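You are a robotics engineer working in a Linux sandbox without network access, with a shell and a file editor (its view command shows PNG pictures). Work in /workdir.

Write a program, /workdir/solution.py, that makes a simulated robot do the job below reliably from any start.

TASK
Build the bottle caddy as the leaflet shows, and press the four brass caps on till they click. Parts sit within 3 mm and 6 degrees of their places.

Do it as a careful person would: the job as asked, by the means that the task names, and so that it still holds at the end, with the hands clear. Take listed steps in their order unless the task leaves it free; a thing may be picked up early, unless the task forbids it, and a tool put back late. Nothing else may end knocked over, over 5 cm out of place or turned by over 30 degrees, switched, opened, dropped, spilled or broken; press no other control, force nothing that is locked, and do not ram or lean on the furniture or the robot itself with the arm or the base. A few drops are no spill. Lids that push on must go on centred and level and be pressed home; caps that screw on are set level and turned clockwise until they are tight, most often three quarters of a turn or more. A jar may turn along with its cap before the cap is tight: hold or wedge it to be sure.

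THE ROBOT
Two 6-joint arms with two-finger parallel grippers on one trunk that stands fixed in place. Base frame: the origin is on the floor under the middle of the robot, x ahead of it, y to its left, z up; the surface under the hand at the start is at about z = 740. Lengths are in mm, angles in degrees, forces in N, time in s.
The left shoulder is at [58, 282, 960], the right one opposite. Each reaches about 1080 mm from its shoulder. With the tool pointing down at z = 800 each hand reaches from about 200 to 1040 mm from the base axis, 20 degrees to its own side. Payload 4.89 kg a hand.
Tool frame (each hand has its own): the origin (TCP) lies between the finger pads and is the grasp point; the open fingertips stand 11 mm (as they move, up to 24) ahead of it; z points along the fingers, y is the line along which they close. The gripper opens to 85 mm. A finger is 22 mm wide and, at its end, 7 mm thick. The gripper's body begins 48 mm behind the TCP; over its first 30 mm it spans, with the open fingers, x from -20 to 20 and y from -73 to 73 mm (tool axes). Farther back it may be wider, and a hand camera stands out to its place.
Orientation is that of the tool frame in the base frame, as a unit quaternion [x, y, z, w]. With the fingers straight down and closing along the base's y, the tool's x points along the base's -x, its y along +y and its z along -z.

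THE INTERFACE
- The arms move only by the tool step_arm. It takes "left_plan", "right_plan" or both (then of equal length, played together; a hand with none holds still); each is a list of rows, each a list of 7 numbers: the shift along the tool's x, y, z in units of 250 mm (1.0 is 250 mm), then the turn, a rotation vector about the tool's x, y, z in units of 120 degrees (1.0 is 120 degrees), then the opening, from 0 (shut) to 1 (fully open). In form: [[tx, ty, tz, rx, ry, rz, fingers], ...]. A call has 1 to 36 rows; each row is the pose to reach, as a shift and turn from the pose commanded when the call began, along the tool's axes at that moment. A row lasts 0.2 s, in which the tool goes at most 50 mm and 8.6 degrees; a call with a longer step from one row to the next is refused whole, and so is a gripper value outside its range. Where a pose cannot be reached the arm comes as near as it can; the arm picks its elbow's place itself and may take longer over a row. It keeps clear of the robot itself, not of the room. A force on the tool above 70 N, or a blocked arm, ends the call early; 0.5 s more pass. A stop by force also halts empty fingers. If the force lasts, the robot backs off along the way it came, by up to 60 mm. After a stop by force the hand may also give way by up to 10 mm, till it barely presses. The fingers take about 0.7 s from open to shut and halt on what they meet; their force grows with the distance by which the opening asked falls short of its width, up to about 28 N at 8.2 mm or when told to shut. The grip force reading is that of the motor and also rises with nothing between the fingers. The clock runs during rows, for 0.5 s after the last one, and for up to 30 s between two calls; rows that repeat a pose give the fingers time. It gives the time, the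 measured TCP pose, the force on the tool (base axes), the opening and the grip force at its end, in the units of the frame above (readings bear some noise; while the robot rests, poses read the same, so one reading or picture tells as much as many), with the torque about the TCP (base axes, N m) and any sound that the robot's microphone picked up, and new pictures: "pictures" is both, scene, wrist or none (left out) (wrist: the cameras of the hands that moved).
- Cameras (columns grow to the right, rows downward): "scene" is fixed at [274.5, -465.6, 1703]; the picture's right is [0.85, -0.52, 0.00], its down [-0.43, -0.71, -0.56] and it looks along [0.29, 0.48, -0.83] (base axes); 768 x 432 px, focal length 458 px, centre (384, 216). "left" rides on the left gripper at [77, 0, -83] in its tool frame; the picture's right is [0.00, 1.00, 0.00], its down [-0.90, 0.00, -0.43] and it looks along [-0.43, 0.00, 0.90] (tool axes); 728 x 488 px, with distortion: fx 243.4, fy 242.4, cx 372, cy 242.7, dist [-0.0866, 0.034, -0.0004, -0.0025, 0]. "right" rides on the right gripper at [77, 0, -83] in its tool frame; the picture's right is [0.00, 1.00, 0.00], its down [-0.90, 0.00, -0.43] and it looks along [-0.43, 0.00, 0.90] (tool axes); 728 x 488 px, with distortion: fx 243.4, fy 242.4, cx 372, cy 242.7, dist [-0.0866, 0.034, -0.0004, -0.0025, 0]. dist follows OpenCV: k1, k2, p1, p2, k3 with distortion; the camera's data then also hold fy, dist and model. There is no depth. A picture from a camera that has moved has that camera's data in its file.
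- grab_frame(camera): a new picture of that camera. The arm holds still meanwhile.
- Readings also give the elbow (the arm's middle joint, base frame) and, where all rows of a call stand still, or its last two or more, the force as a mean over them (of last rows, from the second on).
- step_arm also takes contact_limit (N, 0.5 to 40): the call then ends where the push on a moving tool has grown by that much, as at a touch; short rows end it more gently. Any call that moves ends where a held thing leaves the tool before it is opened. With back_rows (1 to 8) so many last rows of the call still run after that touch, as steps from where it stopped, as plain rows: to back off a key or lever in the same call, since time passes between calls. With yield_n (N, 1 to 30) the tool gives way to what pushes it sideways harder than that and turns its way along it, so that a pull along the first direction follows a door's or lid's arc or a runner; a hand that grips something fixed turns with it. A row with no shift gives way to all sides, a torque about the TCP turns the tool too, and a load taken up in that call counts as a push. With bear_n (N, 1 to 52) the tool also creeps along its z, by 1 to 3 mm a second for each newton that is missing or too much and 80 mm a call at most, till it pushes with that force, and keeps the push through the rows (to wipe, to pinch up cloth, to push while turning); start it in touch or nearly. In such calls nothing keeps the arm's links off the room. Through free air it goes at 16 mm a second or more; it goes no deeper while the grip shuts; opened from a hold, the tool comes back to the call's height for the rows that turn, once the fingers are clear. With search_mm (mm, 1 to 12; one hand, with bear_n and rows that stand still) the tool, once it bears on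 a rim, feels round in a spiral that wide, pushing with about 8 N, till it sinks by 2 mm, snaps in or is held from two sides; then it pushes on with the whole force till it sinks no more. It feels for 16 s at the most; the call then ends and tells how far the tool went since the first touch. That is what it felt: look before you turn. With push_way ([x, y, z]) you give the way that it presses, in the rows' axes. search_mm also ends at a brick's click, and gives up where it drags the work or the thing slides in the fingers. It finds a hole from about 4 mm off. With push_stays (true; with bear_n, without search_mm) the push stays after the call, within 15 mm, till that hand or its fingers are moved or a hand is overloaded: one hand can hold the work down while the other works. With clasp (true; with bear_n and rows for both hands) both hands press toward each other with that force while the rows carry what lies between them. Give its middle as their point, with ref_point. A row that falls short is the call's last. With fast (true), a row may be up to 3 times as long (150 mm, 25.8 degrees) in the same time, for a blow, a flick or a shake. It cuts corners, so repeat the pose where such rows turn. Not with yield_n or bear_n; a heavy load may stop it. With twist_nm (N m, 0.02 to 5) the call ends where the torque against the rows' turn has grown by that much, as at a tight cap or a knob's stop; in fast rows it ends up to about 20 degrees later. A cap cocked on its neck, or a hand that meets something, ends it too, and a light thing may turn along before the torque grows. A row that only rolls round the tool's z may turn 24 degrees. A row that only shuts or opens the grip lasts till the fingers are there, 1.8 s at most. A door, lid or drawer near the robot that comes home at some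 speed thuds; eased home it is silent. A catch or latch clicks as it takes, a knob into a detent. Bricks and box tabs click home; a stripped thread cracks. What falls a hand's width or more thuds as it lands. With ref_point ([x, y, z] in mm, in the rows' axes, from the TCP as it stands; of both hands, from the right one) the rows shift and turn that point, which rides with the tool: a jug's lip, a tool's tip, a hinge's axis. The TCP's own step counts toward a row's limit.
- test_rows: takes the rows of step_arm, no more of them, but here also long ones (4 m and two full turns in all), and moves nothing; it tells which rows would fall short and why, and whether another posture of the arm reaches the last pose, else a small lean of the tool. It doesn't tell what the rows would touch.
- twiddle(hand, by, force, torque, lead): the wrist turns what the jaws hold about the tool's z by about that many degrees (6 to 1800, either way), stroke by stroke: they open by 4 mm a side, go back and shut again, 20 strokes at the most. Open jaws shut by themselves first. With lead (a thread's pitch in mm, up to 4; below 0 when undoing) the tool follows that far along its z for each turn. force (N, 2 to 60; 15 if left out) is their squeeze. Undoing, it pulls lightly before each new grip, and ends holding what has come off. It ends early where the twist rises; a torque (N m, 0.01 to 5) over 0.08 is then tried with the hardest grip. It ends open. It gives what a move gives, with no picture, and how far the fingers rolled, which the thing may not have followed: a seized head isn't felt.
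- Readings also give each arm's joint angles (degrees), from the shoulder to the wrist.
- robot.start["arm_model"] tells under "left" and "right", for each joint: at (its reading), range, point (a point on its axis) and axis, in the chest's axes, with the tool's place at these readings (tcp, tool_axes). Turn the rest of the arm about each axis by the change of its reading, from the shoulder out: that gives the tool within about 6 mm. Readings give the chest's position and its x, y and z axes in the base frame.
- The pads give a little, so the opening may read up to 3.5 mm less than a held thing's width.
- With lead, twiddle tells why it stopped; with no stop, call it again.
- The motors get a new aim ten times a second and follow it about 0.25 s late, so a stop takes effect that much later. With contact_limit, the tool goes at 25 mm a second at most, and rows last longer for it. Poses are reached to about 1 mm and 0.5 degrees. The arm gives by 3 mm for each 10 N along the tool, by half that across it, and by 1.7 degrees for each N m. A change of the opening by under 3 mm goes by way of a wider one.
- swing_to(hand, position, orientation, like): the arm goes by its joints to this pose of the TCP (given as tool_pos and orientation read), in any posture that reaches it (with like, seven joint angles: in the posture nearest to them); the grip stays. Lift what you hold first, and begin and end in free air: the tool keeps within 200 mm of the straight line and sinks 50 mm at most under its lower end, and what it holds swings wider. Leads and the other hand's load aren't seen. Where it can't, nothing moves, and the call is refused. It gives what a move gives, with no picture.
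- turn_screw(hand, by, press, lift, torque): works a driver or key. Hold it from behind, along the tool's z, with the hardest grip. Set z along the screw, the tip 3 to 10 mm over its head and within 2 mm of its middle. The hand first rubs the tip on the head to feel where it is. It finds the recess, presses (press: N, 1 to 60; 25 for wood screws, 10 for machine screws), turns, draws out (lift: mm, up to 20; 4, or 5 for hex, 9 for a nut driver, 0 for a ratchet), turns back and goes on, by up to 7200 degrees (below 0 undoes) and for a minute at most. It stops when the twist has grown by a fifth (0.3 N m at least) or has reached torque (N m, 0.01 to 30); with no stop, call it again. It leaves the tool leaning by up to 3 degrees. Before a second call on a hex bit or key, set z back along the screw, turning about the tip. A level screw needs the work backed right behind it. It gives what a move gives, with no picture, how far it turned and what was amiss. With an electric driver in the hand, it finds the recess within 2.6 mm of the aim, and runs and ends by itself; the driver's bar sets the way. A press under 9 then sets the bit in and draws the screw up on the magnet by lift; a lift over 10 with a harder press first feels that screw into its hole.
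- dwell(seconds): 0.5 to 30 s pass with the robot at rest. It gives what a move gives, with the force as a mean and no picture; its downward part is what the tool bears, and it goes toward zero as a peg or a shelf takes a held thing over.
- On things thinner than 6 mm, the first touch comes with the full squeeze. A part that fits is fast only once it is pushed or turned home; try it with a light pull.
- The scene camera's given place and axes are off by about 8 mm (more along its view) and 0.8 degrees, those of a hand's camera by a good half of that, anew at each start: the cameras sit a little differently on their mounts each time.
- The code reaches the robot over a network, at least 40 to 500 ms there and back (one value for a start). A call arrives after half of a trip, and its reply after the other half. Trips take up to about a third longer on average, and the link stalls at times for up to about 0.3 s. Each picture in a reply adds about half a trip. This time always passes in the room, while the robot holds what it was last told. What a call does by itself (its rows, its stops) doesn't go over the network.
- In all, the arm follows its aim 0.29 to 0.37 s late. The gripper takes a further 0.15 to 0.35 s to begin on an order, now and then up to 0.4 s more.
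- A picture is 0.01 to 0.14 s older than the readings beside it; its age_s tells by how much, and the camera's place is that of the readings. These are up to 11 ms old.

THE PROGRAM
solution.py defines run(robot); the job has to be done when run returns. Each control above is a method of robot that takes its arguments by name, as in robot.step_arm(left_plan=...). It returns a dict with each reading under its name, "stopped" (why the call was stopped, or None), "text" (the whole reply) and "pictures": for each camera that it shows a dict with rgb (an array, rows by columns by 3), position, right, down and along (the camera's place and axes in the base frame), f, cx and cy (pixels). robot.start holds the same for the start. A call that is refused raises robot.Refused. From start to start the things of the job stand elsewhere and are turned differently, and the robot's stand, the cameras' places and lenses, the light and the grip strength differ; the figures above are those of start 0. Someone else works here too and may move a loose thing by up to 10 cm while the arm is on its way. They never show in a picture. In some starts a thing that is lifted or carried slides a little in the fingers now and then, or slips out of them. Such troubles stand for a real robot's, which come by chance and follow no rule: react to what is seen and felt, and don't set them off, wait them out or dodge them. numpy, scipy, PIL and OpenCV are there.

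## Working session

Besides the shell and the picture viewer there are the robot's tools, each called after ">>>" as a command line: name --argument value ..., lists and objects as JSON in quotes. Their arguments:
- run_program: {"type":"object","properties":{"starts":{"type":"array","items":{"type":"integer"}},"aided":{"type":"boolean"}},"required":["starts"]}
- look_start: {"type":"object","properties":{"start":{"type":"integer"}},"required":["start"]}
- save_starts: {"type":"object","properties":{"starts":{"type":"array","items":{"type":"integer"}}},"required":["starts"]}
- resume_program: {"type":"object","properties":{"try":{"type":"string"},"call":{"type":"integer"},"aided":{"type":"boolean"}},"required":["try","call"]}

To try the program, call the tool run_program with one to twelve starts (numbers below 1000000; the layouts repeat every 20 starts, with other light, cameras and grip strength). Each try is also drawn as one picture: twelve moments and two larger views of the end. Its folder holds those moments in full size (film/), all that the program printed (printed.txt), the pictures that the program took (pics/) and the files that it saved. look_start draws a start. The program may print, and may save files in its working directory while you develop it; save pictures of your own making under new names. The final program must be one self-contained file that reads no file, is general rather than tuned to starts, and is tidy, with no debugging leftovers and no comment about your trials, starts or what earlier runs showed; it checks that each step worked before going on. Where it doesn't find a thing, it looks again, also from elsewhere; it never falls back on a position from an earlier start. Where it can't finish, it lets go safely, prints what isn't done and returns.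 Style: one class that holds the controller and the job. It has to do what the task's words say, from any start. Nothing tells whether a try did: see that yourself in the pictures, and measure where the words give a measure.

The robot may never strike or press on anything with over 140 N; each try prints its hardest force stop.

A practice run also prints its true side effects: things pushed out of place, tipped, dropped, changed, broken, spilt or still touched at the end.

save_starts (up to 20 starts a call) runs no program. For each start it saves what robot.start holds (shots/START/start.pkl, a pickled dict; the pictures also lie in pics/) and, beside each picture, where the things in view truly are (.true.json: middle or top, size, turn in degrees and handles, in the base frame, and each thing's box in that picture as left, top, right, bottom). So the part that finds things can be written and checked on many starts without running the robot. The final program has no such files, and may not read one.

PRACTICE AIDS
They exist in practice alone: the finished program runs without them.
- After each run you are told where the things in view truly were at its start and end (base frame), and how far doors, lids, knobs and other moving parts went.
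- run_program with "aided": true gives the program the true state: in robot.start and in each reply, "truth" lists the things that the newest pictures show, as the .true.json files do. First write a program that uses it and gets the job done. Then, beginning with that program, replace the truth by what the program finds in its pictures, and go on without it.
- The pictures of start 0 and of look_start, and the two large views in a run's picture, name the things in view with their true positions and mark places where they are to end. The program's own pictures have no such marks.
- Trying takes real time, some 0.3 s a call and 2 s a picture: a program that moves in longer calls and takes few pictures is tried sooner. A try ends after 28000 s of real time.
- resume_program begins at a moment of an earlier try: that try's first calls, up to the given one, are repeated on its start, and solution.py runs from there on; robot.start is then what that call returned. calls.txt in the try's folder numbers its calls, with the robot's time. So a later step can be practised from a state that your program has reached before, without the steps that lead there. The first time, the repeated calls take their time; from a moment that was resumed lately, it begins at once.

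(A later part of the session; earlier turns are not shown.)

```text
    r 1755.4 3 [435.8 23.5 894.7] yaw 49.8 d [-0.1 -0.3 0.1] F [0.8 -0.8 -0.8] w 20.0 rel [0.5 -0.0 3.0 -0.0 -0.1 0.2]   4
    r 1757.4 9 [435.3 23.1 892.2] yaw 49.8 d [-0.6 -0.7 6.5] F [1.0 0.4 -2.1] w 20.0 rel [0.3 -0.6 0.5 0.0 0.0 0.2] CONTACT {'heard': 'snap'} 4
  INSERTED 11
    r 1760.0 6 [435.3 23.2 892.6] yaw 49.8 d [0.0 0.1 0.4] F [-0.0 0.0 -0.3] w 23.3    
    r 1761.8 2 [435.3 23.2 892.6] yaw 49.8 d [0.0 0.1 0.4] F [0.2 0.1 0.1] w 34.1    
    r 1763.9 5 [434.6 23.1 962.3] yaw 49.8 d [-0.5 0.2 0.1] F [-0.6 0.2 0.0] w 34.1    
    l 1768.4 17 [417.5 520.7 1050.1] yaw 0.3 d [-2.5 0.7 0.1] F [0.3 0.7 0.4] w 85.1    
    r 1772.5 15 [418.4 -519.8 1050.1] yaw -0.2 d [-1.6 0.2 0.1] F [-0.2 -1.0 -1.7] w 34.1    
The caddy is built and all four caps clicked.
============================================================================================================================================================================================================================================================================================================================================================================================================================================================================================================================================================================================================================================================================================================================================================================================================================================================================================================================================================================================================================================================================================================================================================================================================================================================================================================================================================================================================================================================================================================================================================

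start 126: the program ran to its end; ended at 1458 s after 733 calls; force stops 0; side effects: none; picture: runs/017_start126/film.png
truly, at the start (base frame, mm): caddy base middle [486.0, -22.0, 750.0], turned 25.0 degrees; corner post middle [420.0, -200.0, 811.0], turned 90.0 degrees; corner post middle [480.0, -200.0, 811.0], turned 90.0 degrees; corner post middle [540.0, -200.0, 811.0], turned 90.0 degrees; corner post middle [600.0, -200.0, 811.0], turned 90.0 degrees; slotted divider middle [510.0, 195.0, 789.0], turned 0.0 degrees; short side middle [510.0, 269.0, 794.0], turned 0.0 degrees; long side middle [510.0, 343.0, 794.0], turned 0.0 degrees; slotted divider middle [510.0, 232.0, 789.0], turned 0.0 degrees; short side middle [510.0, 306.0, 794.0], turned 0.0 degrees; long side middle [510.0, 380.0, 794.0], turned 0.0 degrees; handle board middle [510.0, 417.0, 850.0], turned 0.0 degrees; long rail middle [500.0, -335.0, 748.0], turned -1.0 degrees; short rail middle [536.0, -506.0, 748.0], turned -6.0 degrees; long rail middle [578.0, -403.0, 748.0], turned -2.0 degrees; short rail middle [683.0, -213.0, 748.0], turned -93.0 degrees
truly, at the end (base frame, mm): caddy base middle [487.0, -22.0, 750.0], turned 25.0 degrees; corner post middle [415.0, -144.0, 812.0], turned 25.0 degrees; corner post middle [346.0, 1.0, 811.0], turned -65.0 degrees; corner post middle [627.0, -45.0, 811.0], turned 115.0 degrees; corner post middle [559.0, 100.0, 811.0], turned -155.0 degrees; slotted divider middle [522.0, -6.0, 792.0], turned -65.0 degrees; short side middle [593.0, 26.0, 804.0], turned -65.0 degrees; long side middle [452.0, 50.0, 804.0], turned 25.0 degrees; slotted divider middle [453.0, -38.0, 792.0], turned -65.0 degrees; short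 side middle [380.0, -71.0, 804.0], turned -65.0 degrees; long side middle [520.0, -95.0, 804.0], turned 25.0 degrees; handle board middle [488.0, -23.0, 860.0], turned 25.0 degrees; long rail middle [452.0, 51.0, 858.0], turned 25.0 degrees; short rail middle [593.0, 27.0, 858.0], turned 115.0 degrees; long rail middle [521.0, -95.0, 858.0], turned 25.0 degrees; short rail middle [380.0, -72.0, 858.0], turned -65.0 degrees
5 904.5] yaw 24.7 d [-1.1 0.3 1.7] F [0.0 0.2 -0.4] w 19.7 rel [-0.2 -0.0 13.6 0.2 -0.1 -0.1]   
    r 1442.7 9 [413.8 -143.4 894.3] yaw 24.7 d [-0.8 0.4 0.1] F [0.0 0.4 -0.8] w 19.7 rel [0.0 0.2 3.4 0.2 -0.1 -0.1]   4
    r 1443.8 2 [413.8 -143.4 894.4] yaw 24.7 d [-0.8 0.4 0.6] F [-0.3 0.3 -0.7] w 19.7 rel [0.0 0.2 3.5 0.2 -0.1 -0.1]   4
    r 1445.4 9 [414.7 -143.5 892.2] yaw 24.7 d [0.1 0.3 8.0] F [-0.4 0.3 -0.6] w 19.7 rel [0.8 0.6 1.3 0.2 -0.1 -0.1] CONTACT {'heard': 'snap'} 4
  INSERTED 9
    r 1447.8 6 [414.7 -143.5 892.6] yaw 24.8 d [0.0 0.0 0.4] F [0.2 -0.1 -0.3] w 23.8    
    r 1449.3 2 [414.7 -143.5 892.6] yaw 24.7 d [0.0 0.0 0.4] F [0.3 -0.1 0.1] w 33.9    
    r 1451.0 5 [413.0 -143.2 962.2] yaw 24.7 d [-1.3 0.5 0.0] F [0.3 0.7 -0.2] w 33.9    
    l 1455.2 17 [420.2 520.2 1051.3] yaw 0.0 d [0.2 0.2 1.3] F [-0.5 -0.1 -0.3] w 85.0    
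    r 1458.2 11 [420.7 -520.0 1049.8] yaw 0.1 d [0.7 0.0 -0.2] F [0.5 -0.5 -0.1] w 33.9    
The caddy is built and all four caps clicked.
============================================================================================================================================================================================================================================================================================================================================================================================================================================================================================================================================================================================================================================================================================================================================================================================================================================================================================================================================================================================================================================================================================================================================================================================================================================================================================================================================================================================================================================================================================================================================================

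start 128: the program ran to its end; ended at 1745 s after 772 calls; force stops 0; side effects: none; picture: runs/017_start128/film.png
truly, at the start (base frame, mm): caddy base middle [626.0, 104.0, 750.0], turned -12.0 degrees; corner post middle [570.0, -150.0, 811.0], turned 90.0 degrees; corner post middle [630.0, -150.0, 811.0], turned 90.0 degrees; corner post middle [690.0, -150.0, 811.0], turned 90.0 degrees; corner post middle [750.0, -150.0, 811.0], turned 90.0 degrees; slotted divider middle [660.0, 245.0, 789.0], turned 0.0 degrees; short side middle [660.0, 319.0, 794.0], turned 0.0 degrees; long side middle [660.0, 393.0, 794.0], turned 0.0 degrees; slotted divider middle [660.0, 282.0, 789.0], turned 0.0 degrees; short side middle [660.0, 356.0, 794.0], turned 0.0 degrees; long side middle [660.0, 430.0, 794.0], turned 0.0 degrees; handle board middle [660.0, 467.0, 850.0], turned 0.0 degrees; long rail middle [703.0, -220.0, 748.0], turned -179.0 degrees; short rail middle [848.0, -42.0, 748.0], turned 76.0 degrees; long rail middle [644.0, -377.0, 748.0], turned 0.0 degrees; short rail middle [752.0, -287.0, 748.0], turned 11.0 degrees
truly, at the end (base frame, mm): caddy base middle [626.0, 104.0, 750.0], turned -12.0 degrees; corner post middle [757.0, 159.0, 811.0], turned 168.0 degrees; corner post middle [724.0, 2.0, 811.0], turned 78.0 degrees; corner post middle [528.0, 207.0, 811.0], turned -102.0 degrees; corner post middle [495.0, 50.0, 811.0], turned -13.0 degrees; slotted divider middle [664.0, 97.0, 792.0], turned -102.0 degrees; short side middle [741.0, 81.0, 804.0], turned -102.0 degrees; long side middle [643.0, 182.0, 804.0], turned -12.0 degrees; slotted divider middle [589.0, 112.0, 792.0], turned -102.0 degrees; short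 side middle [512.0, 129.0, 804.0], turned -102.0 degrees; long side middle [609.0, 26.0, 804.0], turned -12.0 degrees; handle board middle [626.0, 104.0, 860.0], turned -11.0 degrees; long rail middle [609.0, 25.0, 858.0], turned 168.0 degrees; short rail middle [512.0, 129.0, 858.0], turned 78.0 degrees; long rail middle [643.0, 183.0, 858.0], turned -12.0 degrees; short rail middle [740.0, 80.0, 858.0], turned 78.0 degrees
0 903.6] yaw -11.6 d [0.2 -0.0 -0.1] F [-0.1 0.1 -0.2] w 19.3 rel [-0.2 0.8 12.9 0.4 0.1 0.1]   
    r 1726.0 8 [494.6 49.2 895.5] yaw -11.6 d [-0.3 -0.8 -0.3] F [-0.3 -0.1 0.0] w 19.3 rel [0.4 0.0 4.8 0.4 0.1 0.1]   4
    r 1727.4 2 [494.5 49.1 893.3] yaw -11.6 d [-0.4 -0.9 -0.7] F [-0.4 0.7 -0.5] w 19.3 rel [0.4 -0.1 2.6 0.4 0.1 0.1]   4
    r 1729.2 9 [494.5 49.3 892.2] yaw -11.6 d [-0.4 -0.7 6.8] F [0.7 0.7 -1.2] w 19.3 rel [0.3 -0.0 1.5 0.4 0.1 0.1] CONTACT {'heard': 'snap'} 4
  INSERTED 11
    r 1731.4 6 [494.5 49.3 892.3] yaw -11.6 d [0.0 0.0 0.1] F [0.1 -0.1 -0.3] w 22.8    
    r 1733.1 2 [494.1 49.8 892.8] yaw -11.6 d [-0.4 0.5 0.6] F [0.1 -0.0 -0.1] w 33.8    
    r 1735.1 5 [493.8 48.2 962.2] yaw -11.6 d [-0.1 -0.9 0.0] F [0.5 0.3 -0.2] w 33.8    
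    l 1740.3 21 [419.8 518.4 1050.3] yaw 0.0 d [-0.2 -1.6 0.3] F [-0.9 -0.5 0.3] w 85.1    
    r 1744.6 16 [422.4 -520.2 1051.2] yaw 0.0 d [2.4 -0.2 1.2] F [0.0 -1.3 0.7] w 33.8    
The caddy is built and all four caps clicked.
============================================================================================================================================================================================================================================================================================================================================================================================================================================================================================================================================================================================================================================================================================================================================================================================================================================================================================================================================================================================================================================================================================================================================================================================================================================================================================================================================================================================================================================================================================================================================================

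start 129: the program ran to its end; ended at 1356 s after 675 calls; force stops 0; side effects: none; picture: runs/017_start129/film.png
truly, at the start (base frame, mm): caddy base middle [601.0, -6.0, 750.0], turned -90.0 degrees; corner post middle [470.0, -200.0, 811.0], turned 90.0 degrees; corner post middle [530.0, -200.0, 811.0], turned 90.0 degrees; corner post middle [590.0, -200.0, 811.0], turned 90.0 degrees; corner post middle [650.0, -200.0, 811.0], turned 90.0 degrees; slotted divider middle [560.0, 195.0, 789.0], turned 0.0 degrees; short side middle [560.0, 269.0, 794.0], turned 0.0 degrees; long side middle [560.0, 343.0, 794.0], turned 0.0 degrees; slotted divider middle [560.0, 232.0, 789.0], turned 0.0 degrees; short side middle [560.0, 306.0, 794.0], turned 0.0 degrees; long side middle [560.0, 380.0, 794.0], turned 0.0 degrees; handle board middle [560.0, 417.0, 850.0], turned 0.0 degrees; long rail middle [740.0, -204.0, 748.0], turned 92.0 degrees; short rail middle [600.0, -247.0, 748.0], turned 1.0 degrees; long rail middle [720.0, -456.0, 748.0], turned 167.0 degrees; short rail middle [615.0, -309.0, 748.0], turned 2.0 degrees
truly, at the end (base frame, mm): caddy base middle [601.0, -6.0, 750.0], turned -90.0 degrees; corner post middle [522.0, -124.0, 811.0], turned 0.0 degrees; corner post middle [682.0, -124.0, 811.0], turned 90.0 degrees; corner post middle [521.0, 111.0, 812.0], turned -89.0 degrees; slotted divider middle [601.0, 32.0, 792.0], turned 0.0 degrees; short side middle [601.0, 111.0, 804.0], turned 0.0 degrees; long side middle [682.0, -6.0, 804.0], turned -90.0 degrees; slotted divider middle [602.0, -44.0, 792.0], turned 0.0 degrees; short side middle [603.0, -124.0, 804.0], turned 0.0 degrees; long side middle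 [521.0, -6.0, 804.0], turned -90.0 degrees; handle board middle [601.0, -6.0, 860.0], turned -90.0 degrees; long rail middle [521.0, -7.0, 858.0], turned 90.0 degrees; short rail middle [602.0, -123.0, 858.0], turned 0.0 degrees; long rail middle [682.0, -6.0, 858.0], turned -90.0 degrees; short rail middle [601.0, 110.0, 858.0], turned 0.0 degrees; post cap middle [522.0, -124.0, 876.0], turned 81.0 degrees
23.0 904.6] yaw 0.2 d [-1.1 1.4 1.2] F [-0.2 0.1 -0.2] w 19.5 rel [-0.2 0.9 13.4 -0.5 0.2 -0.3]   
    r 1339.2 8 [523.1 -123.5 895.4] yaw 0.2 d [-0.1 0.9 0.3] F [0.1 0.9 0.5] w 19.5 rel [0.8 0.4 4.2 -0.5 0.2 -0.3]   4
    r 1340.4 2 [523.0 -123.4 894.3] yaw 0.2 d [-0.2 1.0 0.4] F [0.8 0.5 0.2] w 19.5 rel [0.7 0.5 3.1 -0.5 0.2 -0.3]   4
    r 1342.2 9 [522.3 -123.0 891.8] yaw 0.2 d [-0.9 1.4 6.9] F [-0.1 -0.3 -0.8] w 19.5 rel [0.0 0.9 0.6 -0.3 0.2 -0.3] CONTACT {'heard': 'snap'} 4
  INSERTED 9
    r 1344.5 6 [522.5 -123.1 892.6] yaw 0.5 d [0.2 -0.1 0.8] F [-0.1 -0.1 -0.1] w 22.7    
    r 1346.1 2 [522.5 -123.1 892.7] yaw 0.5 d [0.2 -0.1 0.9] F [0.2 -0.1 -0.1] w 33.8    
    r 1347.9 5 [521.7 -124.2 962.6] yaw 0.5 d [-1.2 -1.6 0.8] F [1.0 0.7 -0.5] w 33.8    
    l 1352.9 21 [423.7 518.0 1050.7] yaw -0.3 d [3.7 -2.0 0.7] F [-0.3 0.2 0.0] w 85.4    
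    r 1356.1 12 [421.9 -520.4 1051.5] yaw 0.1 d [1.9 -0.4 1.5] F [0.0 -1.1 -0.5] w 33.8    
The caddy is built and all four caps clicked.
============================================================================================================================================================================================================================================================================================================================================================================================================================================================================================================================================================================================================================================================================================================================================================================================================================================================================================================================================================================================================================================================================================================================================================================================================================================================================================================================================================================================================================================================================================================================================================

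start 131: the program ran to its end; ended at 1596 s after 786 calls; force stops 0; side effects: none; picture: runs/017_start131/film.png
truly, at the start (base frame, mm): caddy base middle [643.0, 41.0, 750.0], turned 7.0 degrees; corner post middle [520.0, -200.0, 811.0], turned 90.0 degrees; corner post middle [580.0, -200.0, 811.0], turned 90.0 degrees; corner post middle [640.0, -200.0, 811.0], turned 90.0 degrees; corner post middle [700.0, -200.0, 811.0], turned 90.0 degrees; slotted divider middle [610.0, 195.0, 789.0], turned 0.0 degrees; short side middle [610.0, 269.0, 794.0], turned 0.0 degrees; long side middle [610.0, 343.0, 794.0], turned 0.0 degrees; slotted divider middle [610.0, 232.0, 789.0], turned 0.0 degrees; short side middle [610.0, 306.0, 794.0], turned 0.0 degrees; long side middle [610.0, 380.0, 794.0], turned 0.0 degrees; handle board middle [610.0, 417.0, 850.0], turned 0.0 degrees; long rail middle [634.0, -382.0, 748.0], turned -2.0 degrees; short rail middle [606.0, -277.0, 748.0], turned 17.0 degrees; long rail middle [740.0, -495.0, 748.0], turned 11.0 degrees; short rail middle [784.0, -192.0, 748.0], turned 88.0 degrees
truly, at the end (base frame, mm): caddy base middle [643.0, 42.0, 750.0], turned 7.0 degrees; corner post middle [537.0, -52.0, 811.0], turned 8.0 degrees; corner post middle [750.0, 135.0, 811.0], turned -173.0 degrees; corner post middle [770.0, -23.0, 811.0], turned 97.0 degrees; corner post middle [517.0, 107.0, 811.0], turned -83.0 degrees; slotted divider middle [681.0, 47.0, 792.0], turned -83.0 degrees; short side middle [760.0, 56.0, 804.0], turned -83.0 degrees; long side middle [633.0, 121.0, 804.0], turned 7.0 degrees; slotted divider middle [606.0, 37.0, 792.0], turned -83.0 degrees; short side middle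 [527.0, 28.0, 804.0], turned -83.0 degrees; long side middle [652.0, -37.0, 804.0], turned 7.0 degrees; handle board middle [643.0, 42.0, 860.0], turned 7.0 degrees; long rail middle [634.0, 122.0, 858.0], turned 7.0 degrees; short rail middle [759.0, 56.0, 858.0], turned 97.0 degrees; long rail middle [653.0, -38.0, 858.0], turned 7.0 degrees; short rail middle [527.0, 28.0, 858.0], turned 97.0 degrees
535.9 -50.7 904.9] yaw 6.7 d [-0.8 0.8 -0.0] F [0.0 0.0 -0.4] w 19.6 rel [0.3 0.5 13.3 0.0 0.1 -0.5]   
    r 1579.5 8 [535.9 -50.5 896.7] yaw 6.7 d [-0.8 1.0 0.1] F [0.3 -0.3 -0.5] w 19.6 rel [0.4 0.6 5.1 0.0 0.1 -0.5]   4
    r 1580.6 2 [536.2 -50.6 894.6] yaw 6.7 d [-0.5 0.9 0.0] F [-0.2 -0.6 -0.5] w 19.6 rel [0.6 0.4 3.0 0.0 0.1 -0.5]   4
    r 1582.2 9 [536.2 -51.0 892.9] yaw 6.7 d [-0.5 0.5 7.3] F [0.7 -1.0 -1.9] w 19.6 rel [0.3 -0.0 1.3 -0.2 0.2 -0.5] CONTACT {'heard': 'snap'} 4
  INSERTED 9
    r 1584.4 6 [536.2 -50.8 894.1] yaw 6.7 d [0.0 0.2 1.2] F [-0.1 0.1 -0.3] w 22.7    
    r 1586.0 2 [536.2 -50.8 894.1] yaw 6.7 d [0.0 0.2 1.2] F [-0.0 0.0 -0.2] w 33.8    
    r 1587.7 5 [535.5 -51.2 964.0] yaw 6.7 d [-0.7 -0.5 1.1] F [-0.9 -0.2 0.6] w 33.8    
    l 1592.2 19 [421.0 522.2 1047.4] yaw -0.2 d [1.0 2.2 -2.6] F [0.8 0.2 0.2] w 85.3    
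    r 1595.8 14 [422.5 -521.7 1047.0] yaw 0.6 d [2.5 -1.7 -3.0] F [0.9 -0.3 -0.2] w 33.8    
The caddy is built and all four caps clicked.
============================================================================================================================================================================================================================================================================================================================================================================================================================================================================================================================================================================================================================================================================================================================================================================================================================================================================================================================================================================================================================================================================================================================================================================================================================================================================================================================================================================================================================================================================================================================================================

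start 133: the program ran to its end; ended at 1375 s after 709 calls; force stops 0; side effects: none; picture: runs/017_start133/film.png
truly, at the start (base frame, mm): caddy base middle [662.0, 155.0, 750.0], turned -88.0 degrees; corner post middle [570.0, -50.0, 811.0], turned 90.0 degrees; corner post middle [630.0, -50.0, 811.0], turned 90.0 degrees; corner post middle [690.0, -50.0, 811.0], turned 90.0 degrees; corner post middle [750.0, -50.0, 811.0], turned 90.0 degrees; slotted divider middle [660.0, 345.0, 789.0], turned 0.0 degrees; short side middle [660.0, 419.0, 794.0], turned 0.0 degrees; long side middle [660.0, 493.0, 794.0], turned 0.0 degrees; slotted divider middle [660.0, 382.0, 789.0], turned 0.0 degrees; short side middle [660.0, 456.0, 794.0], turned 0.0 degrees; long side middle [660.0, 530.0, 794.0], turned 0.0 degrees; handle board middle [660.0, 567.0, 850.0], turned 0.0 degrees; long rail middle [772.0, -198.0, 748.0], turned -178.0 degrees; short rail middle [811.0, -19.0, 748.0], turned 78.0 degrees; long rail middle [665.0, -264.0, 748.0], turned -5.0 degrees; short rail middle [577.0, -400.0, 748.0], turned 18.0 degrees
truly, at the end (base frame, mm): caddy base middle [660.0, 157.0, 750.0], turned -87.0 degrees; corner post middle [733.0, 277.0, 811.0], turned -178.0 degrees; corner post middle [574.0, 270.0, 811.0], turned -87.0 degrees; corner post middle [746.0, 44.0, 811.0], turned 93.0 degrees; corner post middle [586.0, 35.0, 811.0], turned 3.0 degrees; slotted divider middle [657.0, 195.0, 792.0], turned 3.0 degrees; short side middle [654.0, 273.0, 804.0], turned 3.0 degrees; long side middle [740.0, 160.0, 804.0], turned -87.0 degrees; slotted divider middle [661.0, 119.0, 792.0], turned 3.0 degrees; short side middle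 [666.0, 39.0, 804.0], turned 3.0 degrees; long side middle [580.0, 152.0, 804.0], turned -87.0 degrees; handle board middle [659.0, 157.0, 860.0], turned -87.0 degrees; long rail middle [740.0, 161.0, 858.0], turned -87.0 degrees; short rail middle [654.0, 273.0, 858.0], turned -177.0 degrees; long rail middle [580.0, 152.0, 858.0], turned 93.0 degrees; short rail middle [667.0, 39.0, 858.0], turned 3.0 degrees
3 [588.6 34.5 903.7] yaw 2.7 d [-0.2 -2.6 -1.7] F [0.0 0.2 -0.2] w 19.5 rel [1.2 -0.4 12.5 0.1 -0.0 -0.1]   
    l 1357.0 8 [588.0 35.2 895.9] yaw 2.7 d [-0.8 -1.9 -2.0] F [1.2 0.2 1.0] w 19.5 rel [0.6 0.4 4.7 0.1 -0.0 -0.1]   4
    l 1358.2 2 [588.1 35.1 895.0] yaw 2.7 d [-0.7 -2.0 -1.1] F [-0.5 1.1 -0.8] w 19.5 rel [0.7 0.3 3.8 0.1 -0.0 -0.1]   4
    l 1359.8 10 [588.2 35.3 892.6] yaw 2.7 d [-0.6 -1.8 6.3] F [-0.1 1.2 -1.4] w 19.5 rel [0.8 0.5 1.4 0.2 -0.0 -0.1] CONTACT {'heard': 'snap'} 4
  INSERTED 9
    l 1362.1 6 [588.8 35.9 893.6] yaw 2.7 d [0.6 0.6 1.0] F [-0.3 -0.1 -0.1] w 22.6    
    l 1363.7 2 [588.8 35.9 893.6] yaw 2.7 d [0.6 0.6 1.0] F [0.1 -0.1 0.0] w 33.4    
    l 1365.4 5 [588.9 35.8 962.6] yaw 2.7 d [0.3 0.8 0.0] F [-0.3 0.7 0.3] w 33.4    
    l 1369.2 15 [417.8 523.2 1049.5] yaw 0.0 d [-2.2 3.2 -0.5] F [0.7 0.3 -0.3] w 33.4    
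    r 1374.8 24 [420.2 -520.6 1045.2] yaw 0.2 d [0.2 -0.6 -4.8] F [0.1 0.5 -0.4] w 85.5    
The caddy is built and all four caps clicked.
============================================================================================================================================================================================================================================================================================================================================================================================================================================================================================================================================================================================================================================================================================================================================================================================================================================================================================================================================================================================================================================================================================================================================================================================================================================================================================================================================================================================================================================================================================================================================================

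start 135: the program ran to its end; ended at 1510 s after 699 calls; force stops 0; side effects: none; picture: runs/017_start135/film.png
truly, at the start (base frame, mm): caddy base middle [492.0, 61.0, 750.0], turned 47.0 degrees; corner post middle [420.0, -150.0, 811.0], turned 90.0 degrees; corner post middle [480.0, -150.0, 811.0], turned 90.0 degrees; corner post middle [540.0, -150.0, 811.0], turned 90.0 degrees; corner post middle [600.0, -150.0, 811.0], turned 90.0 degrees; slotted divider middle [510.0, 245.0, 789.0], turned 0.0 degrees; short side middle [510.0, 319.0, 794.0], turned 0.0 degrees; long side middle [510.0, 393.0, 794.0], turned 0.0 degrees; slotted divider middle [510.0, 282.0, 789.0], turned 0.0 degrees; short side middle [510.0, 356.0, 794.0], turned 0.0 degrees; long side middle [510.0, 430.0, 794.0], turned 0.0 degrees; handle board middle [510.0, 467.0, 850.0], turned 0.0 degrees; long rail middle [538.0, -317.0, 748.0], turned -3.0 degrees; short rail middle [521.0, -216.0, 748.0], turned -1.0 degrees; long rail middle [685.0, -432.0, 748.0], turned -161.0 degrees; short rail middle [525.0, -270.0, 748.0], turned 0.0 degrees
truly, at the end (base frame, mm): caddy base middle [492.0, 61.0, 750.0], turned 47.0 degrees; corner post middle [471.0, -80.0, 811.0], turned 47.0 degrees; corner post middle [354.0, 29.0, 811.0], turned -43.0 degrees; corner post middle [630.0, 92.0, 811.0], turned 137.0 degrees; corner post middle [514.0, 201.0, 811.0], turned -133.0 degrees; slotted divider middle [518.0, 88.0, 792.0], turned -43.0 degrees; short side middle [572.0, 147.0, 804.0], turned -43.0 degrees; long side middle [433.0, 115.0, 804.0], turned 47.0 degrees; slotted divider middle [466.0, 32.0, 792.0], turned -43.0 degrees; short side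 middle [413.0, -26.0, 804.0], turned -43.0 degrees; long side middle [551.0, 6.0, 804.0], turned -133.0 degrees; handle board middle [492.0, 60.0, 860.0], turned 47.0 degrees; long rail middle [551.0, 6.0, 858.0], turned 47.0 degrees; short rail middle [413.0, -25.0, 858.0], turned -43.0 degrees; long rail middle [434.0, 115.0, 858.0], turned -133.0 degrees; short rail middle [572.0, 146.0, 858.0], turned -43.0 degrees
5.6] yaw 47.0 d [-0.1 0.2 1.1] F [-0.0 -0.0 -0.2] w 19.6 rel [-0.1 -0.5 14.0 -0.3 -0.0 0.0]   
    r 1494.2 9 [471.3 -79.5 896.9] yaw 47.0 d [0.3 0.4 1.4] F [-0.1 0.1 0.0] w 19.6 rel [0.2 -0.8 5.3 -0.3 -0.0 0.0]   4
    r 1495.5 2 [471.2 -79.7 894.7] yaw 47.0 d [0.2 0.2 1.4] F [0.0 -0.3 -0.2] w 19.6 rel [-0.0 -0.8 3.1 -0.3 -0.0 0.0]   4
    r 1497.0 9 [471.3 -79.7 892.8] yaw 47.0 d [0.3 0.2 8.6] F [0.4 -0.8 -1.9] w 19.6 rel [0.0 -0.9 1.2 -0.3 -0.0 0.0] CONTACT {'heard': 'snap'} 4
  INSERTED 10
    r 1499.3 6 [471.2 -79.7 893.7] yaw 47.0 d [-0.1 0.0 0.9] F [0.1 -0.1 -0.2] w 23.1    
    r 1501.0 2 [471.2 -79.7 893.7] yaw 47.0 d [-0.1 0.0 0.9] F [0.2 -0.1 -0.1] w 33.3    
    r 1502.8 5 [471.6 -81.0 963.5] yaw 47.0 d [0.9 -1.0 0.7] F [-0.2 -0.3 -0.1] w 33.3    
    l 1506.6 14 [416.7 519.6 1050.4] yaw 0.0 d [-3.3 -0.4 0.4] F [0.3 -1.0 -0.6] w 85.2    
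    r 1510.3 13 [421.4 -520.5 1050.1] yaw 0.1 d [1.4 -0.5 0.1] F [0.2 0.3 -0.7] w 33.3    
The caddy is built and all four caps clicked.
============================================================================================================================================================================================================================================================================================================================================================================================================================================================================================================================================================================================================================================================================================================================================================================================================================================================================================================================================================================================================================================================================================================================================================================================================================================================================================================================================================================================================================================================================================================================================================

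start 136: the program ran to its end; ended at 2081 s after 926 calls; force stops 0; side effects: none; picture: runs/017_start136/film.png
truly, at the start (base frame, mm): caddy base middle [537.0, 5.0, 750.0], turned -89.0 degrees; corner post middle [520.0, -200.0, 811.0], turned 90.0 degrees; corner post middle [580.0, -200.0, 811.0], turned 90.0 degrees; corner post middle [640.0, -200.0, 811.0], turned 90.0 degrees; corner post middle [700.0, -200.0, 811.0], turned 90.0 degrees; slotted divider middle [610.0, 195.0, 789.0], turned 0.0 degrees; short side middle [610.0, 269.0, 794.0], turned 0.0 degrees; long side middle [610.0, 343.0, 794.0], turned 0.0 degrees; slotted divider middle [610.0, 232.0, 789.0], turned 0.0 degrees; short side middle [610.0, 306.0, 794.0], turned 0.0 degrees; long side middle [610.0, 380.0, 794.0], turned 0.0 degrees; handle board middle [610.0, 417.0, 850.0], turned 0.0 degrees; long rail middle [613.0, -380.0, 748.0], turned -4.0 degrees; short rail middle [599.0, -252.0, 748.0], turned 4.0 degrees; long rail middle [607.0, -445.0, 748.0], turned -8.0 degrees; short rail middle [581.0, -316.0, 748.0], turned -10.0 degrees
truly, at the end (base frame, mm): caddy base middle [537.0, 5.0, 750.0], turned -89.0 degrees; corner post middle [618.0, -111.0, 811.0], turned 91.0 degrees; corner post middle [458.0, -113.0, 811.0], turned 1.0 degrees; corner post middle [615.0, 123.0, 811.0], turned -179.0 degrees; corner post middle [455.0, 122.0, 811.0], turned -89.0 degrees; slotted divider middle [536.0, 44.0, 792.0], turned 1.0 degrees; short side middle [536.0, 123.0, 804.0], turned 1.0 degrees; long side middle [617.0, 6.0, 804.0], turned -89.0 degrees; slotted divider middle [537.0, -33.0, 792.0], turned 1.0 degrees; short side middle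 [539.0, -112.0, 804.0], turned 1.0 degrees; long side middle [456.0, 3.0, 804.0], turned -89.0 degrees; handle board middle [536.0, 5.0, 860.0], turned -89.0 degrees; long rail middle [617.0, 6.0, 858.0], turned -89.0 degrees; short rail middle [538.0, -112.0, 858.0], turned 1.0 degrees; long rail middle [457.0, 4.0, 858.0], turned 91.0 degrees; short rail middle [535.0, 122.0, 858.0], turned 1.0 degrees
3.9 905.3] yaw 1.1 d [-0.4 -1.3 0.5] F [-0.2 0.0 -0.1] w 19.6 rel [-0.6 -0.3 13.0 -0.0 -0.2 0.3]   
    r 2064.6 8 [459.2 -112.9 897.3] yaw 1.1 d [0.5 -0.3 0.5] F [-0.7 -0.4 -1.2] w 19.6 rel [0.7 0.1 5.0 -0.0 -0.2 0.3]   4
    r 2065.7 2 [459.0 -112.8 895.3] yaw 1.1 d [0.3 -0.2 0.4] F [-0.2 -0.6 -0.5] w 19.6 rel [0.6 0.3 3.0 -0.0 -0.2 0.3]   4
    r 2067.5 9 [459.1 -112.8 892.5] yaw 1.1 d [0.4 -0.2 6.6] F [0.2 -0.4 1.0] w 19.6 rel [0.6 0.2 0.2 -0.0 -0.2 0.3] CONTACT {'heard': 'snap'} 4
  INSERTED 9
    r 2070.0 6 [459.1 -112.8 892.5] yaw 1.1 d [0.0 0.0 0.0] F [-0.2 -0.1 -0.1] w 23.7    
    r 2071.5 2 [459.1 -112.8 892.5] yaw 1.1 d [0.0 0.0 0.0] F [0.1 0.0 0.3] w 34.3    
    r 2073.2 5 [458.9 -112.9 961.8] yaw 1.1 d [0.4 0.0 -0.7] F [-0.6 0.5 1.3] w 34.3    
    l 2078.2 21 [414.6 520.2 1041.8] yaw 0.5 d [-5.4 0.2 -8.2] F [-0.9 0.5 -0.2] w 85.2    
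    r 2081.3 12 [418.6 -518.4 1052.1] yaw -0.2 d [-1.4 1.6 2.1] F [0.1 0.3 0.0] w 34.3    
The caddy is built and all four caps clicked.
============================================================================================================================================================================================================================================================================================================================================================================================================================================================================================================================================================================================================================================================================================================================================================================================================================================================================================================================================================================================================================================================================================================================================================================================================================================================================================================================================================================================================================================================================================================================================================

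start 138: the program ran to its end; ended at 1739 s after 846 calls; force stops 0; side effects: none; picture: runs/017_start138/film.png
truly, at the start (base frame, mm): caddy base middle [571.0, 40.0, 750.0], turned 18.0 degrees; corner post middle [420.0, -150.0, 811.0], turned 90.0 degrees; corner post middle [480.0, -150.0, 811.0], turned 90.0 degrees; corner post middle [540.0, -150.0, 811.0], turned 90.0 degrees; corner post middle [600.0, -150.0, 811.0], turned 90.0 degrees; slotted divider middle [510.0, 245.0, 789.0], turned 0.0 degrees; short side middle [510.0, 319.0, 794.0], turned 0.0 degrees; long side middle [510.0, 393.0, 794.0], turned 0.0 degrees; slotted divider middle [510.0, 282.0, 789.0], turned 0.0 degrees; short side middle [510.0, 356.0, 794.0], turned 0.0 degrees; long side middle [510.0, 430.0, 794.0], turned 0.0 degrees; handle board middle [510.0, 467.0, 850.0], turned 0.0 degrees; long rail middle [509.0, -314.0, 748.0], turned -2.0 degrees; short rail middle [326.0, -178.0, 748.0], turned -81.0 degrees; long rail middle [614.0, -380.0, 748.0], turned 5.0 degrees; short rail middle [544.0, -267.0, 748.0], turned 0.0 degrees
truly, at the end (base frame, mm): caddy base middle [570.0, 40.0, 750.0], turned 17.0 degrees; corner post middle [483.0, -72.0, 811.0], turned 17.0 degrees; corner post middle [435.0, 81.0, 811.0], turned -73.0 degrees; corner post middle [706.0, -2.0, 811.0], turned 107.0 degrees; corner post middle [658.0, 151.0, 811.0], turned -161.0 degrees; slotted divider middle [607.0, 51.0, 792.0], turned -73.0 degrees; short side middle [682.0, 74.0, 804.0], turned -73.0 degrees; long side middle [546.0, 116.0, 804.0], turned 17.0 degrees; slotted divider middle [534.0, 28.0, 792.0], turned -73.0 degrees; short side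 middle [458.0, 4.0, 804.0], turned -73.0 degrees; long side middle [594.0, -38.0, 804.0], turned 17.0 degrees; handle board middle [571.0, 40.0, 860.0], turned -163.0 degrees; long rail middle [594.0, -37.0, 858.0], turned -162.0 degrees; short rail middle [458.0, 5.0, 858.0], turned -73.0 degrees; long rail middle [547.0, 117.0, 858.0], turned 17.0 degrees; short rail middle [682.0, 74.0, 858.0], turned 107.0 degrees
5.1] yaw 77.3 d [-1.0 -0.1 1.6] F [0.2 -1.1 -1.4] w 19.6 rel [0.1 0.3 13.6 0.0 -0.1 -0.1]   
    r 1719.8 3 [481.1 -72.1 905.1] yaw 77.3 d [-1.0 -0.1 1.6] F [-0.1 -0.1 -0.4] w 19.6 rel [0.1 0.3 13.6 0.0 -0.1 -0.1]   
    r 1722.3 9 [481.7 -71.5 893.9] yaw 77.3 d [-0.4 0.5 -1.0] F [0.0 -1.7 0.1] w 19.6 rel [0.8 -0.2 2.4 0.0 -0.1 -0.1]   4
    r 1723.8 9 [482.4 -71.4 892.9] yaw 77.3 d [0.3 0.6 6.4] F [-0.5 -0.6 -1.1] w 19.6 rel [1.0 -0.9 1.4 -0.0 0.0 -0.1] CONTACT {'heard': 'snap'} 4
  INSERTED 8
    r 1726.3 6 [482.3 -71.2 893.7] yaw 77.3 d [-0.1 0.2 0.8] F [-0.1 -0.1 -0.3] w 23.5    
    r 1727.8 2 [482.3 -71.2 893.7] yaw 77.3 d [-0.1 0.2 0.8] F [-0.0 0.1 -0.1] w 34.4    
    r 1729.5 5 [483.2 -70.2 963.7] yaw 77.3 d [0.8 1.0 0.8] F [-1.1 0.0 0.9] w 34.4    
    l 1735.5 26 [416.0 517.6 1045.4] yaw -0.1 d [-4.0 -2.4 -4.6] F [-0.6 -0.2 -0.6] w 85.6    
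    r 1738.9 13 [422.2 -518.8 1052.1] yaw 0.2 d [2.2 1.2 2.1] F [0.7 1.0 0.2] w 34.4    
The caddy is built and all four caps clicked.
============================================================================================================================================================================================================================================================================================================================================================================================================================================================================================================================================================================================================================================================================================================================================================================================================================================================================================================================================================================================================================================================================================================================================================================================================================================================================================================================================================================================================================================================================================================================================================

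start 139: the program ran to its end; ended at 1313 s after 651 calls; force stops 0; side effects: none; picture: runs/017_start139/film.png
truly, at the start (base frame, mm): caddy base middle [645.0, 26.0, 750.0], turned -6.0 degrees; corner post middle [520.0, -200.0, 811.0], turned 90.0 degrees; corner post middle [580.0, -200.0, 811.0], turned 90.0 degrees; corner post middle [640.0, -200.0, 811.0], turned 90.0 degrees; corner post middle [700.0, -200.0, 811.0], turned 90.0 degrees; slotted divider middle [610.0, 195.0, 789.0], turned 0.0 degrees; short side middle [610.0, 269.0, 794.0], turned 0.0 degrees; long side middle [610.0, 343.0, 794.0], turned 0.0 degrees; slotted divider middle [610.0, 232.0, 789.0], turned 0.0 degrees; short side middle [610.0, 306.0, 794.0], turned 0.0 degrees; long side middle [610.0, 380.0, 794.0], turned 0.0 degrees; handle board middle [610.0, 417.0, 850.0], turned 0.0 degrees; long rail middle [648.0, -364.0, 748.0], turned -4.0 degrees; short rail middle [671.0, -510.0, 748.0], turned 15.0 degrees; long rail middle [625.0, -430.0, 748.0], turned 0.0 degrees; short rail middle [451.0, -397.0, 748.0], turned 87.0 degrees
truly, at the end (base frame, mm): caddy base middle [645.0, 26.0, 750.0], turned -6.0 degrees; corner post middle [519.0, -41.0, 812.0], turned -6.0 degrees; corner post middle [769.0, 93.0, 811.0], turned 174.0 degrees; corner post middle [753.0, -65.0, 812.0], turned 85.0 degrees; corner post middle [537.0, 118.0, 811.0], turned -96.0 degrees; slotted divider middle [682.0, 22.0, 792.0], turned -96.0 degrees; short side middle [761.0, 14.0, 804.0], turned -96.0 degrees; long side middle [653.0, 106.0, 804.0], turned -6.0 degrees; slotted divider middle [607.0, 30.0, 792.0], turned -96.0 degrees; short side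 middle [528.0, 38.0, 804.0], turned -96.0 degrees; long side middle [636.0, -54.0, 804.0], turned -6.0 degrees; handle board middle [645.0, 26.0, 860.0], turned -6.0 degrees; long rail middle [636.0, -54.0, 858.0], turned -6.0 degrees; short rail middle [761.0, 14.0, 858.0], turned 84.0 degrees; long rail middle [653.0, 106.0, 858.0], turned -6.0 degrees; short rail middle [528.0, 38.0, 858.0], turned -96.0 degrees
9 903.6] yaw 83.8 d [0.8 1.2 -0.8] F [0.1 0.1 -0.4] w 19.7 rel [0.6 0.5 12.4 0.3 -0.6 -0.2]   
    r 1294.6 8 [518.9 -40.9 896.5] yaw 83.8 d [0.1 1.2 -0.5] F [-0.6 -0.3 -0.2] w 19.7 rel [-0.0 0.7 5.3 0.3 -0.6 -0.2]   4
    r 1295.8 2 [518.8 -40.8 894.3] yaw 83.8 d [0.0 1.3 -0.5] F [-0.8 -0.6 -1.0] w 19.7 rel [-0.1 0.9 3.1 0.3 -0.6 -0.2]   4
    r 1297.6 9 [518.8 -41.0 892.4] yaw 83.8 d [0.0 1.1 6.7] F [0.8 -0.6 -1.4] w 19.7 rel [-0.2 0.7 1.2 0.2 -0.5 -0.2] CONTACT {'heard': 'snap'} 4
  INSERTED 10
    r 1300.0 6 [518.9 -40.9 893.5] yaw 83.8 d [0.1 0.1 1.1] F [-0.0 -0.1 -0.1] w 23.7    
    r 1301.7 2 [518.9 -40.9 893.5] yaw 83.8 d [0.1 0.1 1.1] F [0.1 0.2 0.1] w 33.7    
    r 1303.5 5 [518.6 -42.4 962.5] yaw 83.8 d [0.4 -0.3 0.1] F [0.2 0.7 -1.1] w 33.7    
    l 1309.3 24 [419.4 519.7 1050.7] yaw 0.1 d [-0.6 -0.3 0.7] F [0.0 -0.3 -0.1] w 85.2    
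    r 1313.0 14 [419.3 -519.8 1050.9] yaw 0.1 d [-0.7 0.2 0.9] F [0.3 -0.5 -0.4] w 33.7    
The caddy is built and all four caps clicked.
============================================================================================================================================================================================================================================================================================================================================================================================================================================================================================================================================================================================================================================================================================================================================================================================================================================================================================================================================================================================================================================================================================================================================================================================================================================================================================================================================================================================================================================================================================================================================================
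```

```bash
cd /workdir; for d in runs/017_*; do echo "## $d"; grep "^!!" $d/printed.txt | grep -v "long side relay long side  limit\|cal relay cap early" | sed 's/ views [0-9+]*//; s/^!! //' | cut -c1-150; done
```

```text
## runs/017_start120
783.3 handle STRAIGHTEN
909.1 long rail stuck at 11.6
909.1 long rail slid [1.7 -0.4 -5.9]
## runs/017_start122
26.9 survey survey (-60, 70)
610.9 long side stuck at 39.0
632.9 long side stuck at 38.5
654.6 long side stuck at 38.7
684.0 long side stuck at 38.5
704.7 long side stuck at 38.2
726.5 long side stuck at 38.5
731.1 long side TROUBLE the long side did not go in
736.8 long side relay long side early limit 0 0s left [2 -0 74] z[-0.0 0.0 -1.0] t6 o0 c0.0 to [559 295 750] yaw 180 tilt 0 c1.1
761.8 long side slid [-1.6 -5.0 -0.8]
811.4 long side trace long side 8 [562 295 750] yaw 180 tilt 0 sup 0.99 n 1005 88s 
881.1 long side trace long side 8 [562 295 750] yaw 180 tilt 0 sup 0.96 n 1152 77s 
881.1 long side in rack 
1143.3 short side stuck at 6.4
1143.3 short side slid [-0.4 3.2 2.1]
1288.7 handle slid [0.6 4.5 -0.0]
## runs/017_start124
797.1 short side slid [-0.4 30.7 0.1]
1324.3 cap TROUBLE the cap is not where it was
1375.0 cap trace cap 22 [673 -202 748] yaw 179 tilt 95 sup 0.80 n 233 21s 
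1434.9 cap trace cap 22 [666 -202 740] yaw 1 tilt 2 sup 0.85 n 301 21s 
1465.9 cap TROUBLE the cap slipped out of the fingers
1520.6 cap trace cap 22 [667 -197 740] yaw -0 tilt 5 sup 0.80 n 288 17s 
1580.3 cap trace cap 22 [667 -197 740] yaw -1 tilt 1 sup 0.86 n 303 12s 
## runs/017_start126
431.0 post slid [-1.0 16.2 3.8]
609.6 long side slid [-1.0 23.7 0.1]
766.5 handle STRAIGHTEN
808.6 handle slid [1.3 33.6 0.3]
853.4 long rail heard thud 857.0
853.4 long rail stopped stopped in row 14 (right hand): the held thing left the tool; the commanded pose is now th [420 520 1049] [508 -221 1030] 23.1
857.0 long rail TROUBLE the long rail slipped out of the fingers
905.3 long rail trace long rail 15 [571 -367 739] yaw -2 tilt 2 sup 0.96 n 1031 97s 
979.3 long rail trace long rail 15 [571 -367 739] yaw 178 tilt 0 sup 0.95 n 1157 43s 
979.3 long rail relay long rail  limit inf 12s right [-87 0 26] z[0.7 0.0 -0.7] t24 o38 c24.9 to [485 -400 740] yaw 180 tilt 0 c26.5
## runs/017_start128
228.7 divider stopped stopped in row 4 (left hand): the held thing left the tool; the commanded pose is now the  [658 282 859] [418 -519 1052] 0.0 85.
231.0 divider TROUBLE the divider slipped out of the fingers
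279.0 divider trace divider 5 [659 282 749] yaw -180 tilt 0 sup 0.91 n 743 31s 
345.7 divider trace divider 5 [659 282 750] yaw -180 tilt 0 sup 0.90 n 825 50s 
345.7 divider in rack 
578.0 post stuck at 7.9
578.0 post slid [-0.6 7.5 0.6]
1541.8 cap not reached left [-12.8 -9.5 1.1] [-0.0 0.2 -0.1] [420 520 1050] yaw 0 tilt 0 time: 1541.8 left_tool_pos: [407.2, 510.5, 1051.1] left_orien
1545.4 cap SWUNG left [420 520 1081] yaw 0 tilt 0
1563.0 cap TROUBLE the cap slipped out of the fingers
1615.5 cap trace cap 22 [739 -104 741] yaw -1 tilt 2 sup 0.85 n 286 12s 
1671.3 cap trace cap 22 [739 -104 740] yaw 1 tilt 1 sup 0.90 n 307 13s 
## runs/017_start129
113.9 cal relay short rail early limit 9 8s NO PLAN
195.4 divider relay short rail early limit 9 17s NO PLAN
246.3 divider relay short rail early limit 9 9s NO PLAN
308.8 post relay short rail early limit 9 8s NO PLAN
369.9 post relay short rail early limit 9 14s NO PLAN
435.6 post relay short rail early limit 9 15s NO PLAN
505.7 post relay short rail early limit 9 27s NO PLAN
575.4 long side relay short rail early limit 9 8s NO PLAN
686.6 long side relay short rail early limit 9 11s NO PLAN
746.9 short side relay short rail early limit 9 27s NO PLAN
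809.9 short side relay short rail early limit 9 25s NO PLAN
882.8 handle relay short rail early limit 9 14s NO PLAN
944.5 long rail relay short rail early limit 9 11s NO PLAN
998.0 long rail relay short rail early limit 9 6s NO PLAN
1059.8 short rail relay short rail early limit 9 12s NO PLAN
1180.4 cap stuck at 10.5
## runs/017_start131
165.7 divider stopped stopped in row 6 (left hand): the held thing left the tool; the commanded pose is now the  [680 46 845] [515 -51 999] 0.0 85.1
168.0 divider TROUBLE the divider slipped out of the fingers
210.9 divider trace divider 4 [660 45 762] yaw -86 tilt 90 sup 0.98 n 853 54s 
270.9 divider trace divider 4 [660 45 762] yaw -86 tilt 89 sup 0.90 n 886 27s 
270.9 divider relay divider early limit inf 2s right [0 0 63] z[0.0 0.0 -1.0] t6 o20 c3.6 to [610 195 750] yaw -0 tilt 0 c69.0 GIVER left [38 -12 38] 
357.0 divider slid [0.3 5.7 0.2]
411.2 divider trace divider 4 [610 195 750] yaw 180 tilt 0 sup 0.91 n 702 55s 
477.0 divider trace divider 4 [610 195 750] yaw 180 tilt 0 sup 0.82 n 813 68s 
477.0 divider in rack 
621.9 post slid [-1.6 14.2 5.1]
1108.7 handle STRAIGHTEN
## runs/017_start133
115.0 cal relay short rail early limit inf 14s left [11 0 25] z[0.0 0.0 -1.0] t24 o38 c20.7 to [610 -125 740] yaw 180 tilt 0 c29.0
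## runs/017_start135
903.3 long rail TROUBLE the long rail is not where it was
948.5 long rail trace long rail 15 [661 -380 739] yaw 30 tilt 2 sup 0.84 n 1076 60s 
1020.0 long rail trace long rail 15 [662 -381 739] yaw 30 tilt 2 sup 0.91 n 1473 61s 
## runs/017_start136
254.4 post heard thud 258.1
254.4 post stopped stopped in row 15 (right hand): the held thing left the tool; the commanded pose is now th [423 522 1052] [552 45 959] 20.1 0.0
258.1 post TROUBLE the post slipped out of the fingers
306.1 post trace post 12 [565 -65 773] yaw 127 tilt 0 sup 0.78 n 528 81s 
374.0 post trace post 12 [564 -65 772] yaw 127 tilt 0 sup 0.78 n 643 43s 
374.0 post relay post early limit inf 1s left [0 0 76] z[0.0 0.0 -1.0] t24 o29 c11.7 to [580 -200 760] yaw -180 tilt 0 c13.1
487.2 post trace post 12 [579 -200 759] yaw -180 tilt 0 sup 0.84 n 567 75s 
555.8 post trace post 12 [580 -199 760] yaw -180 tilt 0 sup 0.89 n 758 87s 
555.8 post in stand 
860.3 long side stuck at 5.8
860.3 long side slid [-0.1 5.3 -0.7]
1051.4 short side slid [2.4 32.3 0.6]
1161.6 long rail TROUBLE the long rail is not where it was
1205.2 long rail trace long rail 16 [558 -415 739] yaw 173 tilt 1 sup 0.98 n 1203 60s 
1278.8 long rail trace long rail 16 [558 -415 739] yaw 173 tilt 1 sup 0.94 n 1237 36s 
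1319.2 long rail stopped stopped in row 8 (right hand): the held thing left the tool; the commanded pose is now the [416 519 1052] [600 -379 968] 85.0
1321.3 long rail TROUBLE the long rail slipped out of the fingers
1367.4 long rail trace long rail 15 [594 -391 739] yaw -8 tilt 1 sup 0.96 n 873 45s 
1439.2 long rail trace long rail 15 [594 -391 739] yaw -8 tilt 3 sup 0.87 n 1187 32s 
1439.2 long rail relay long rail  limit inf 6s right [111 0 26] z[-0.7 0.0 -0.7] t24 o29 c75.9 to [735 25 740] yaw -90 tilt 0 c78.2
1520.9 long rail TROUBLE the long rail slipped out of the fingers
1567.3 long rail trace long rail 16 [553 -415 739] yaw -7 tilt 0 sup 0.96 n 1007 49s 
1639.7 long rail trace long rail 16 [553 -415 739] yaw -7 tilt 1 sup 0.95 n 1233 35s 
## runs/017_start138
842.2 handle stuck at 34.9
863.7 handle stuck at 34.7
884.0 handle stuck at 34.7
904.2 handle stuck at 34.6
924.5 handle stuck at 34.7
944.8 handle stuck at 34.8
949.4 handle TROUBLE the handle did not go in
954.4 handle relay handle early limit inf 0s left [-0 0 165] z[-0.0 -0.0 -1.0] t9 o0 c0.0 to [510 468 750] yaw -0 tilt 0 c4.2
1036.1 handle trace handle 10 [511 467 750] yaw 180 tilt 0 sup 0.76 n 1368 39s 
1094.6 handle trace handle 10 [511 467 749] yaw -180 tilt 0 sup 0.74 n 1244 40s 
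1094.6 handle in rack 
1130.0 handle STRAIGHTEN
1148.5 handle STRAIGHTEN
1289.9 long rail stuck at 11.5
1289.9 long rail slid [2.0 -1.2 -5.8]
1566.4 cap stuck at 11.0
## runs/017_start139
```

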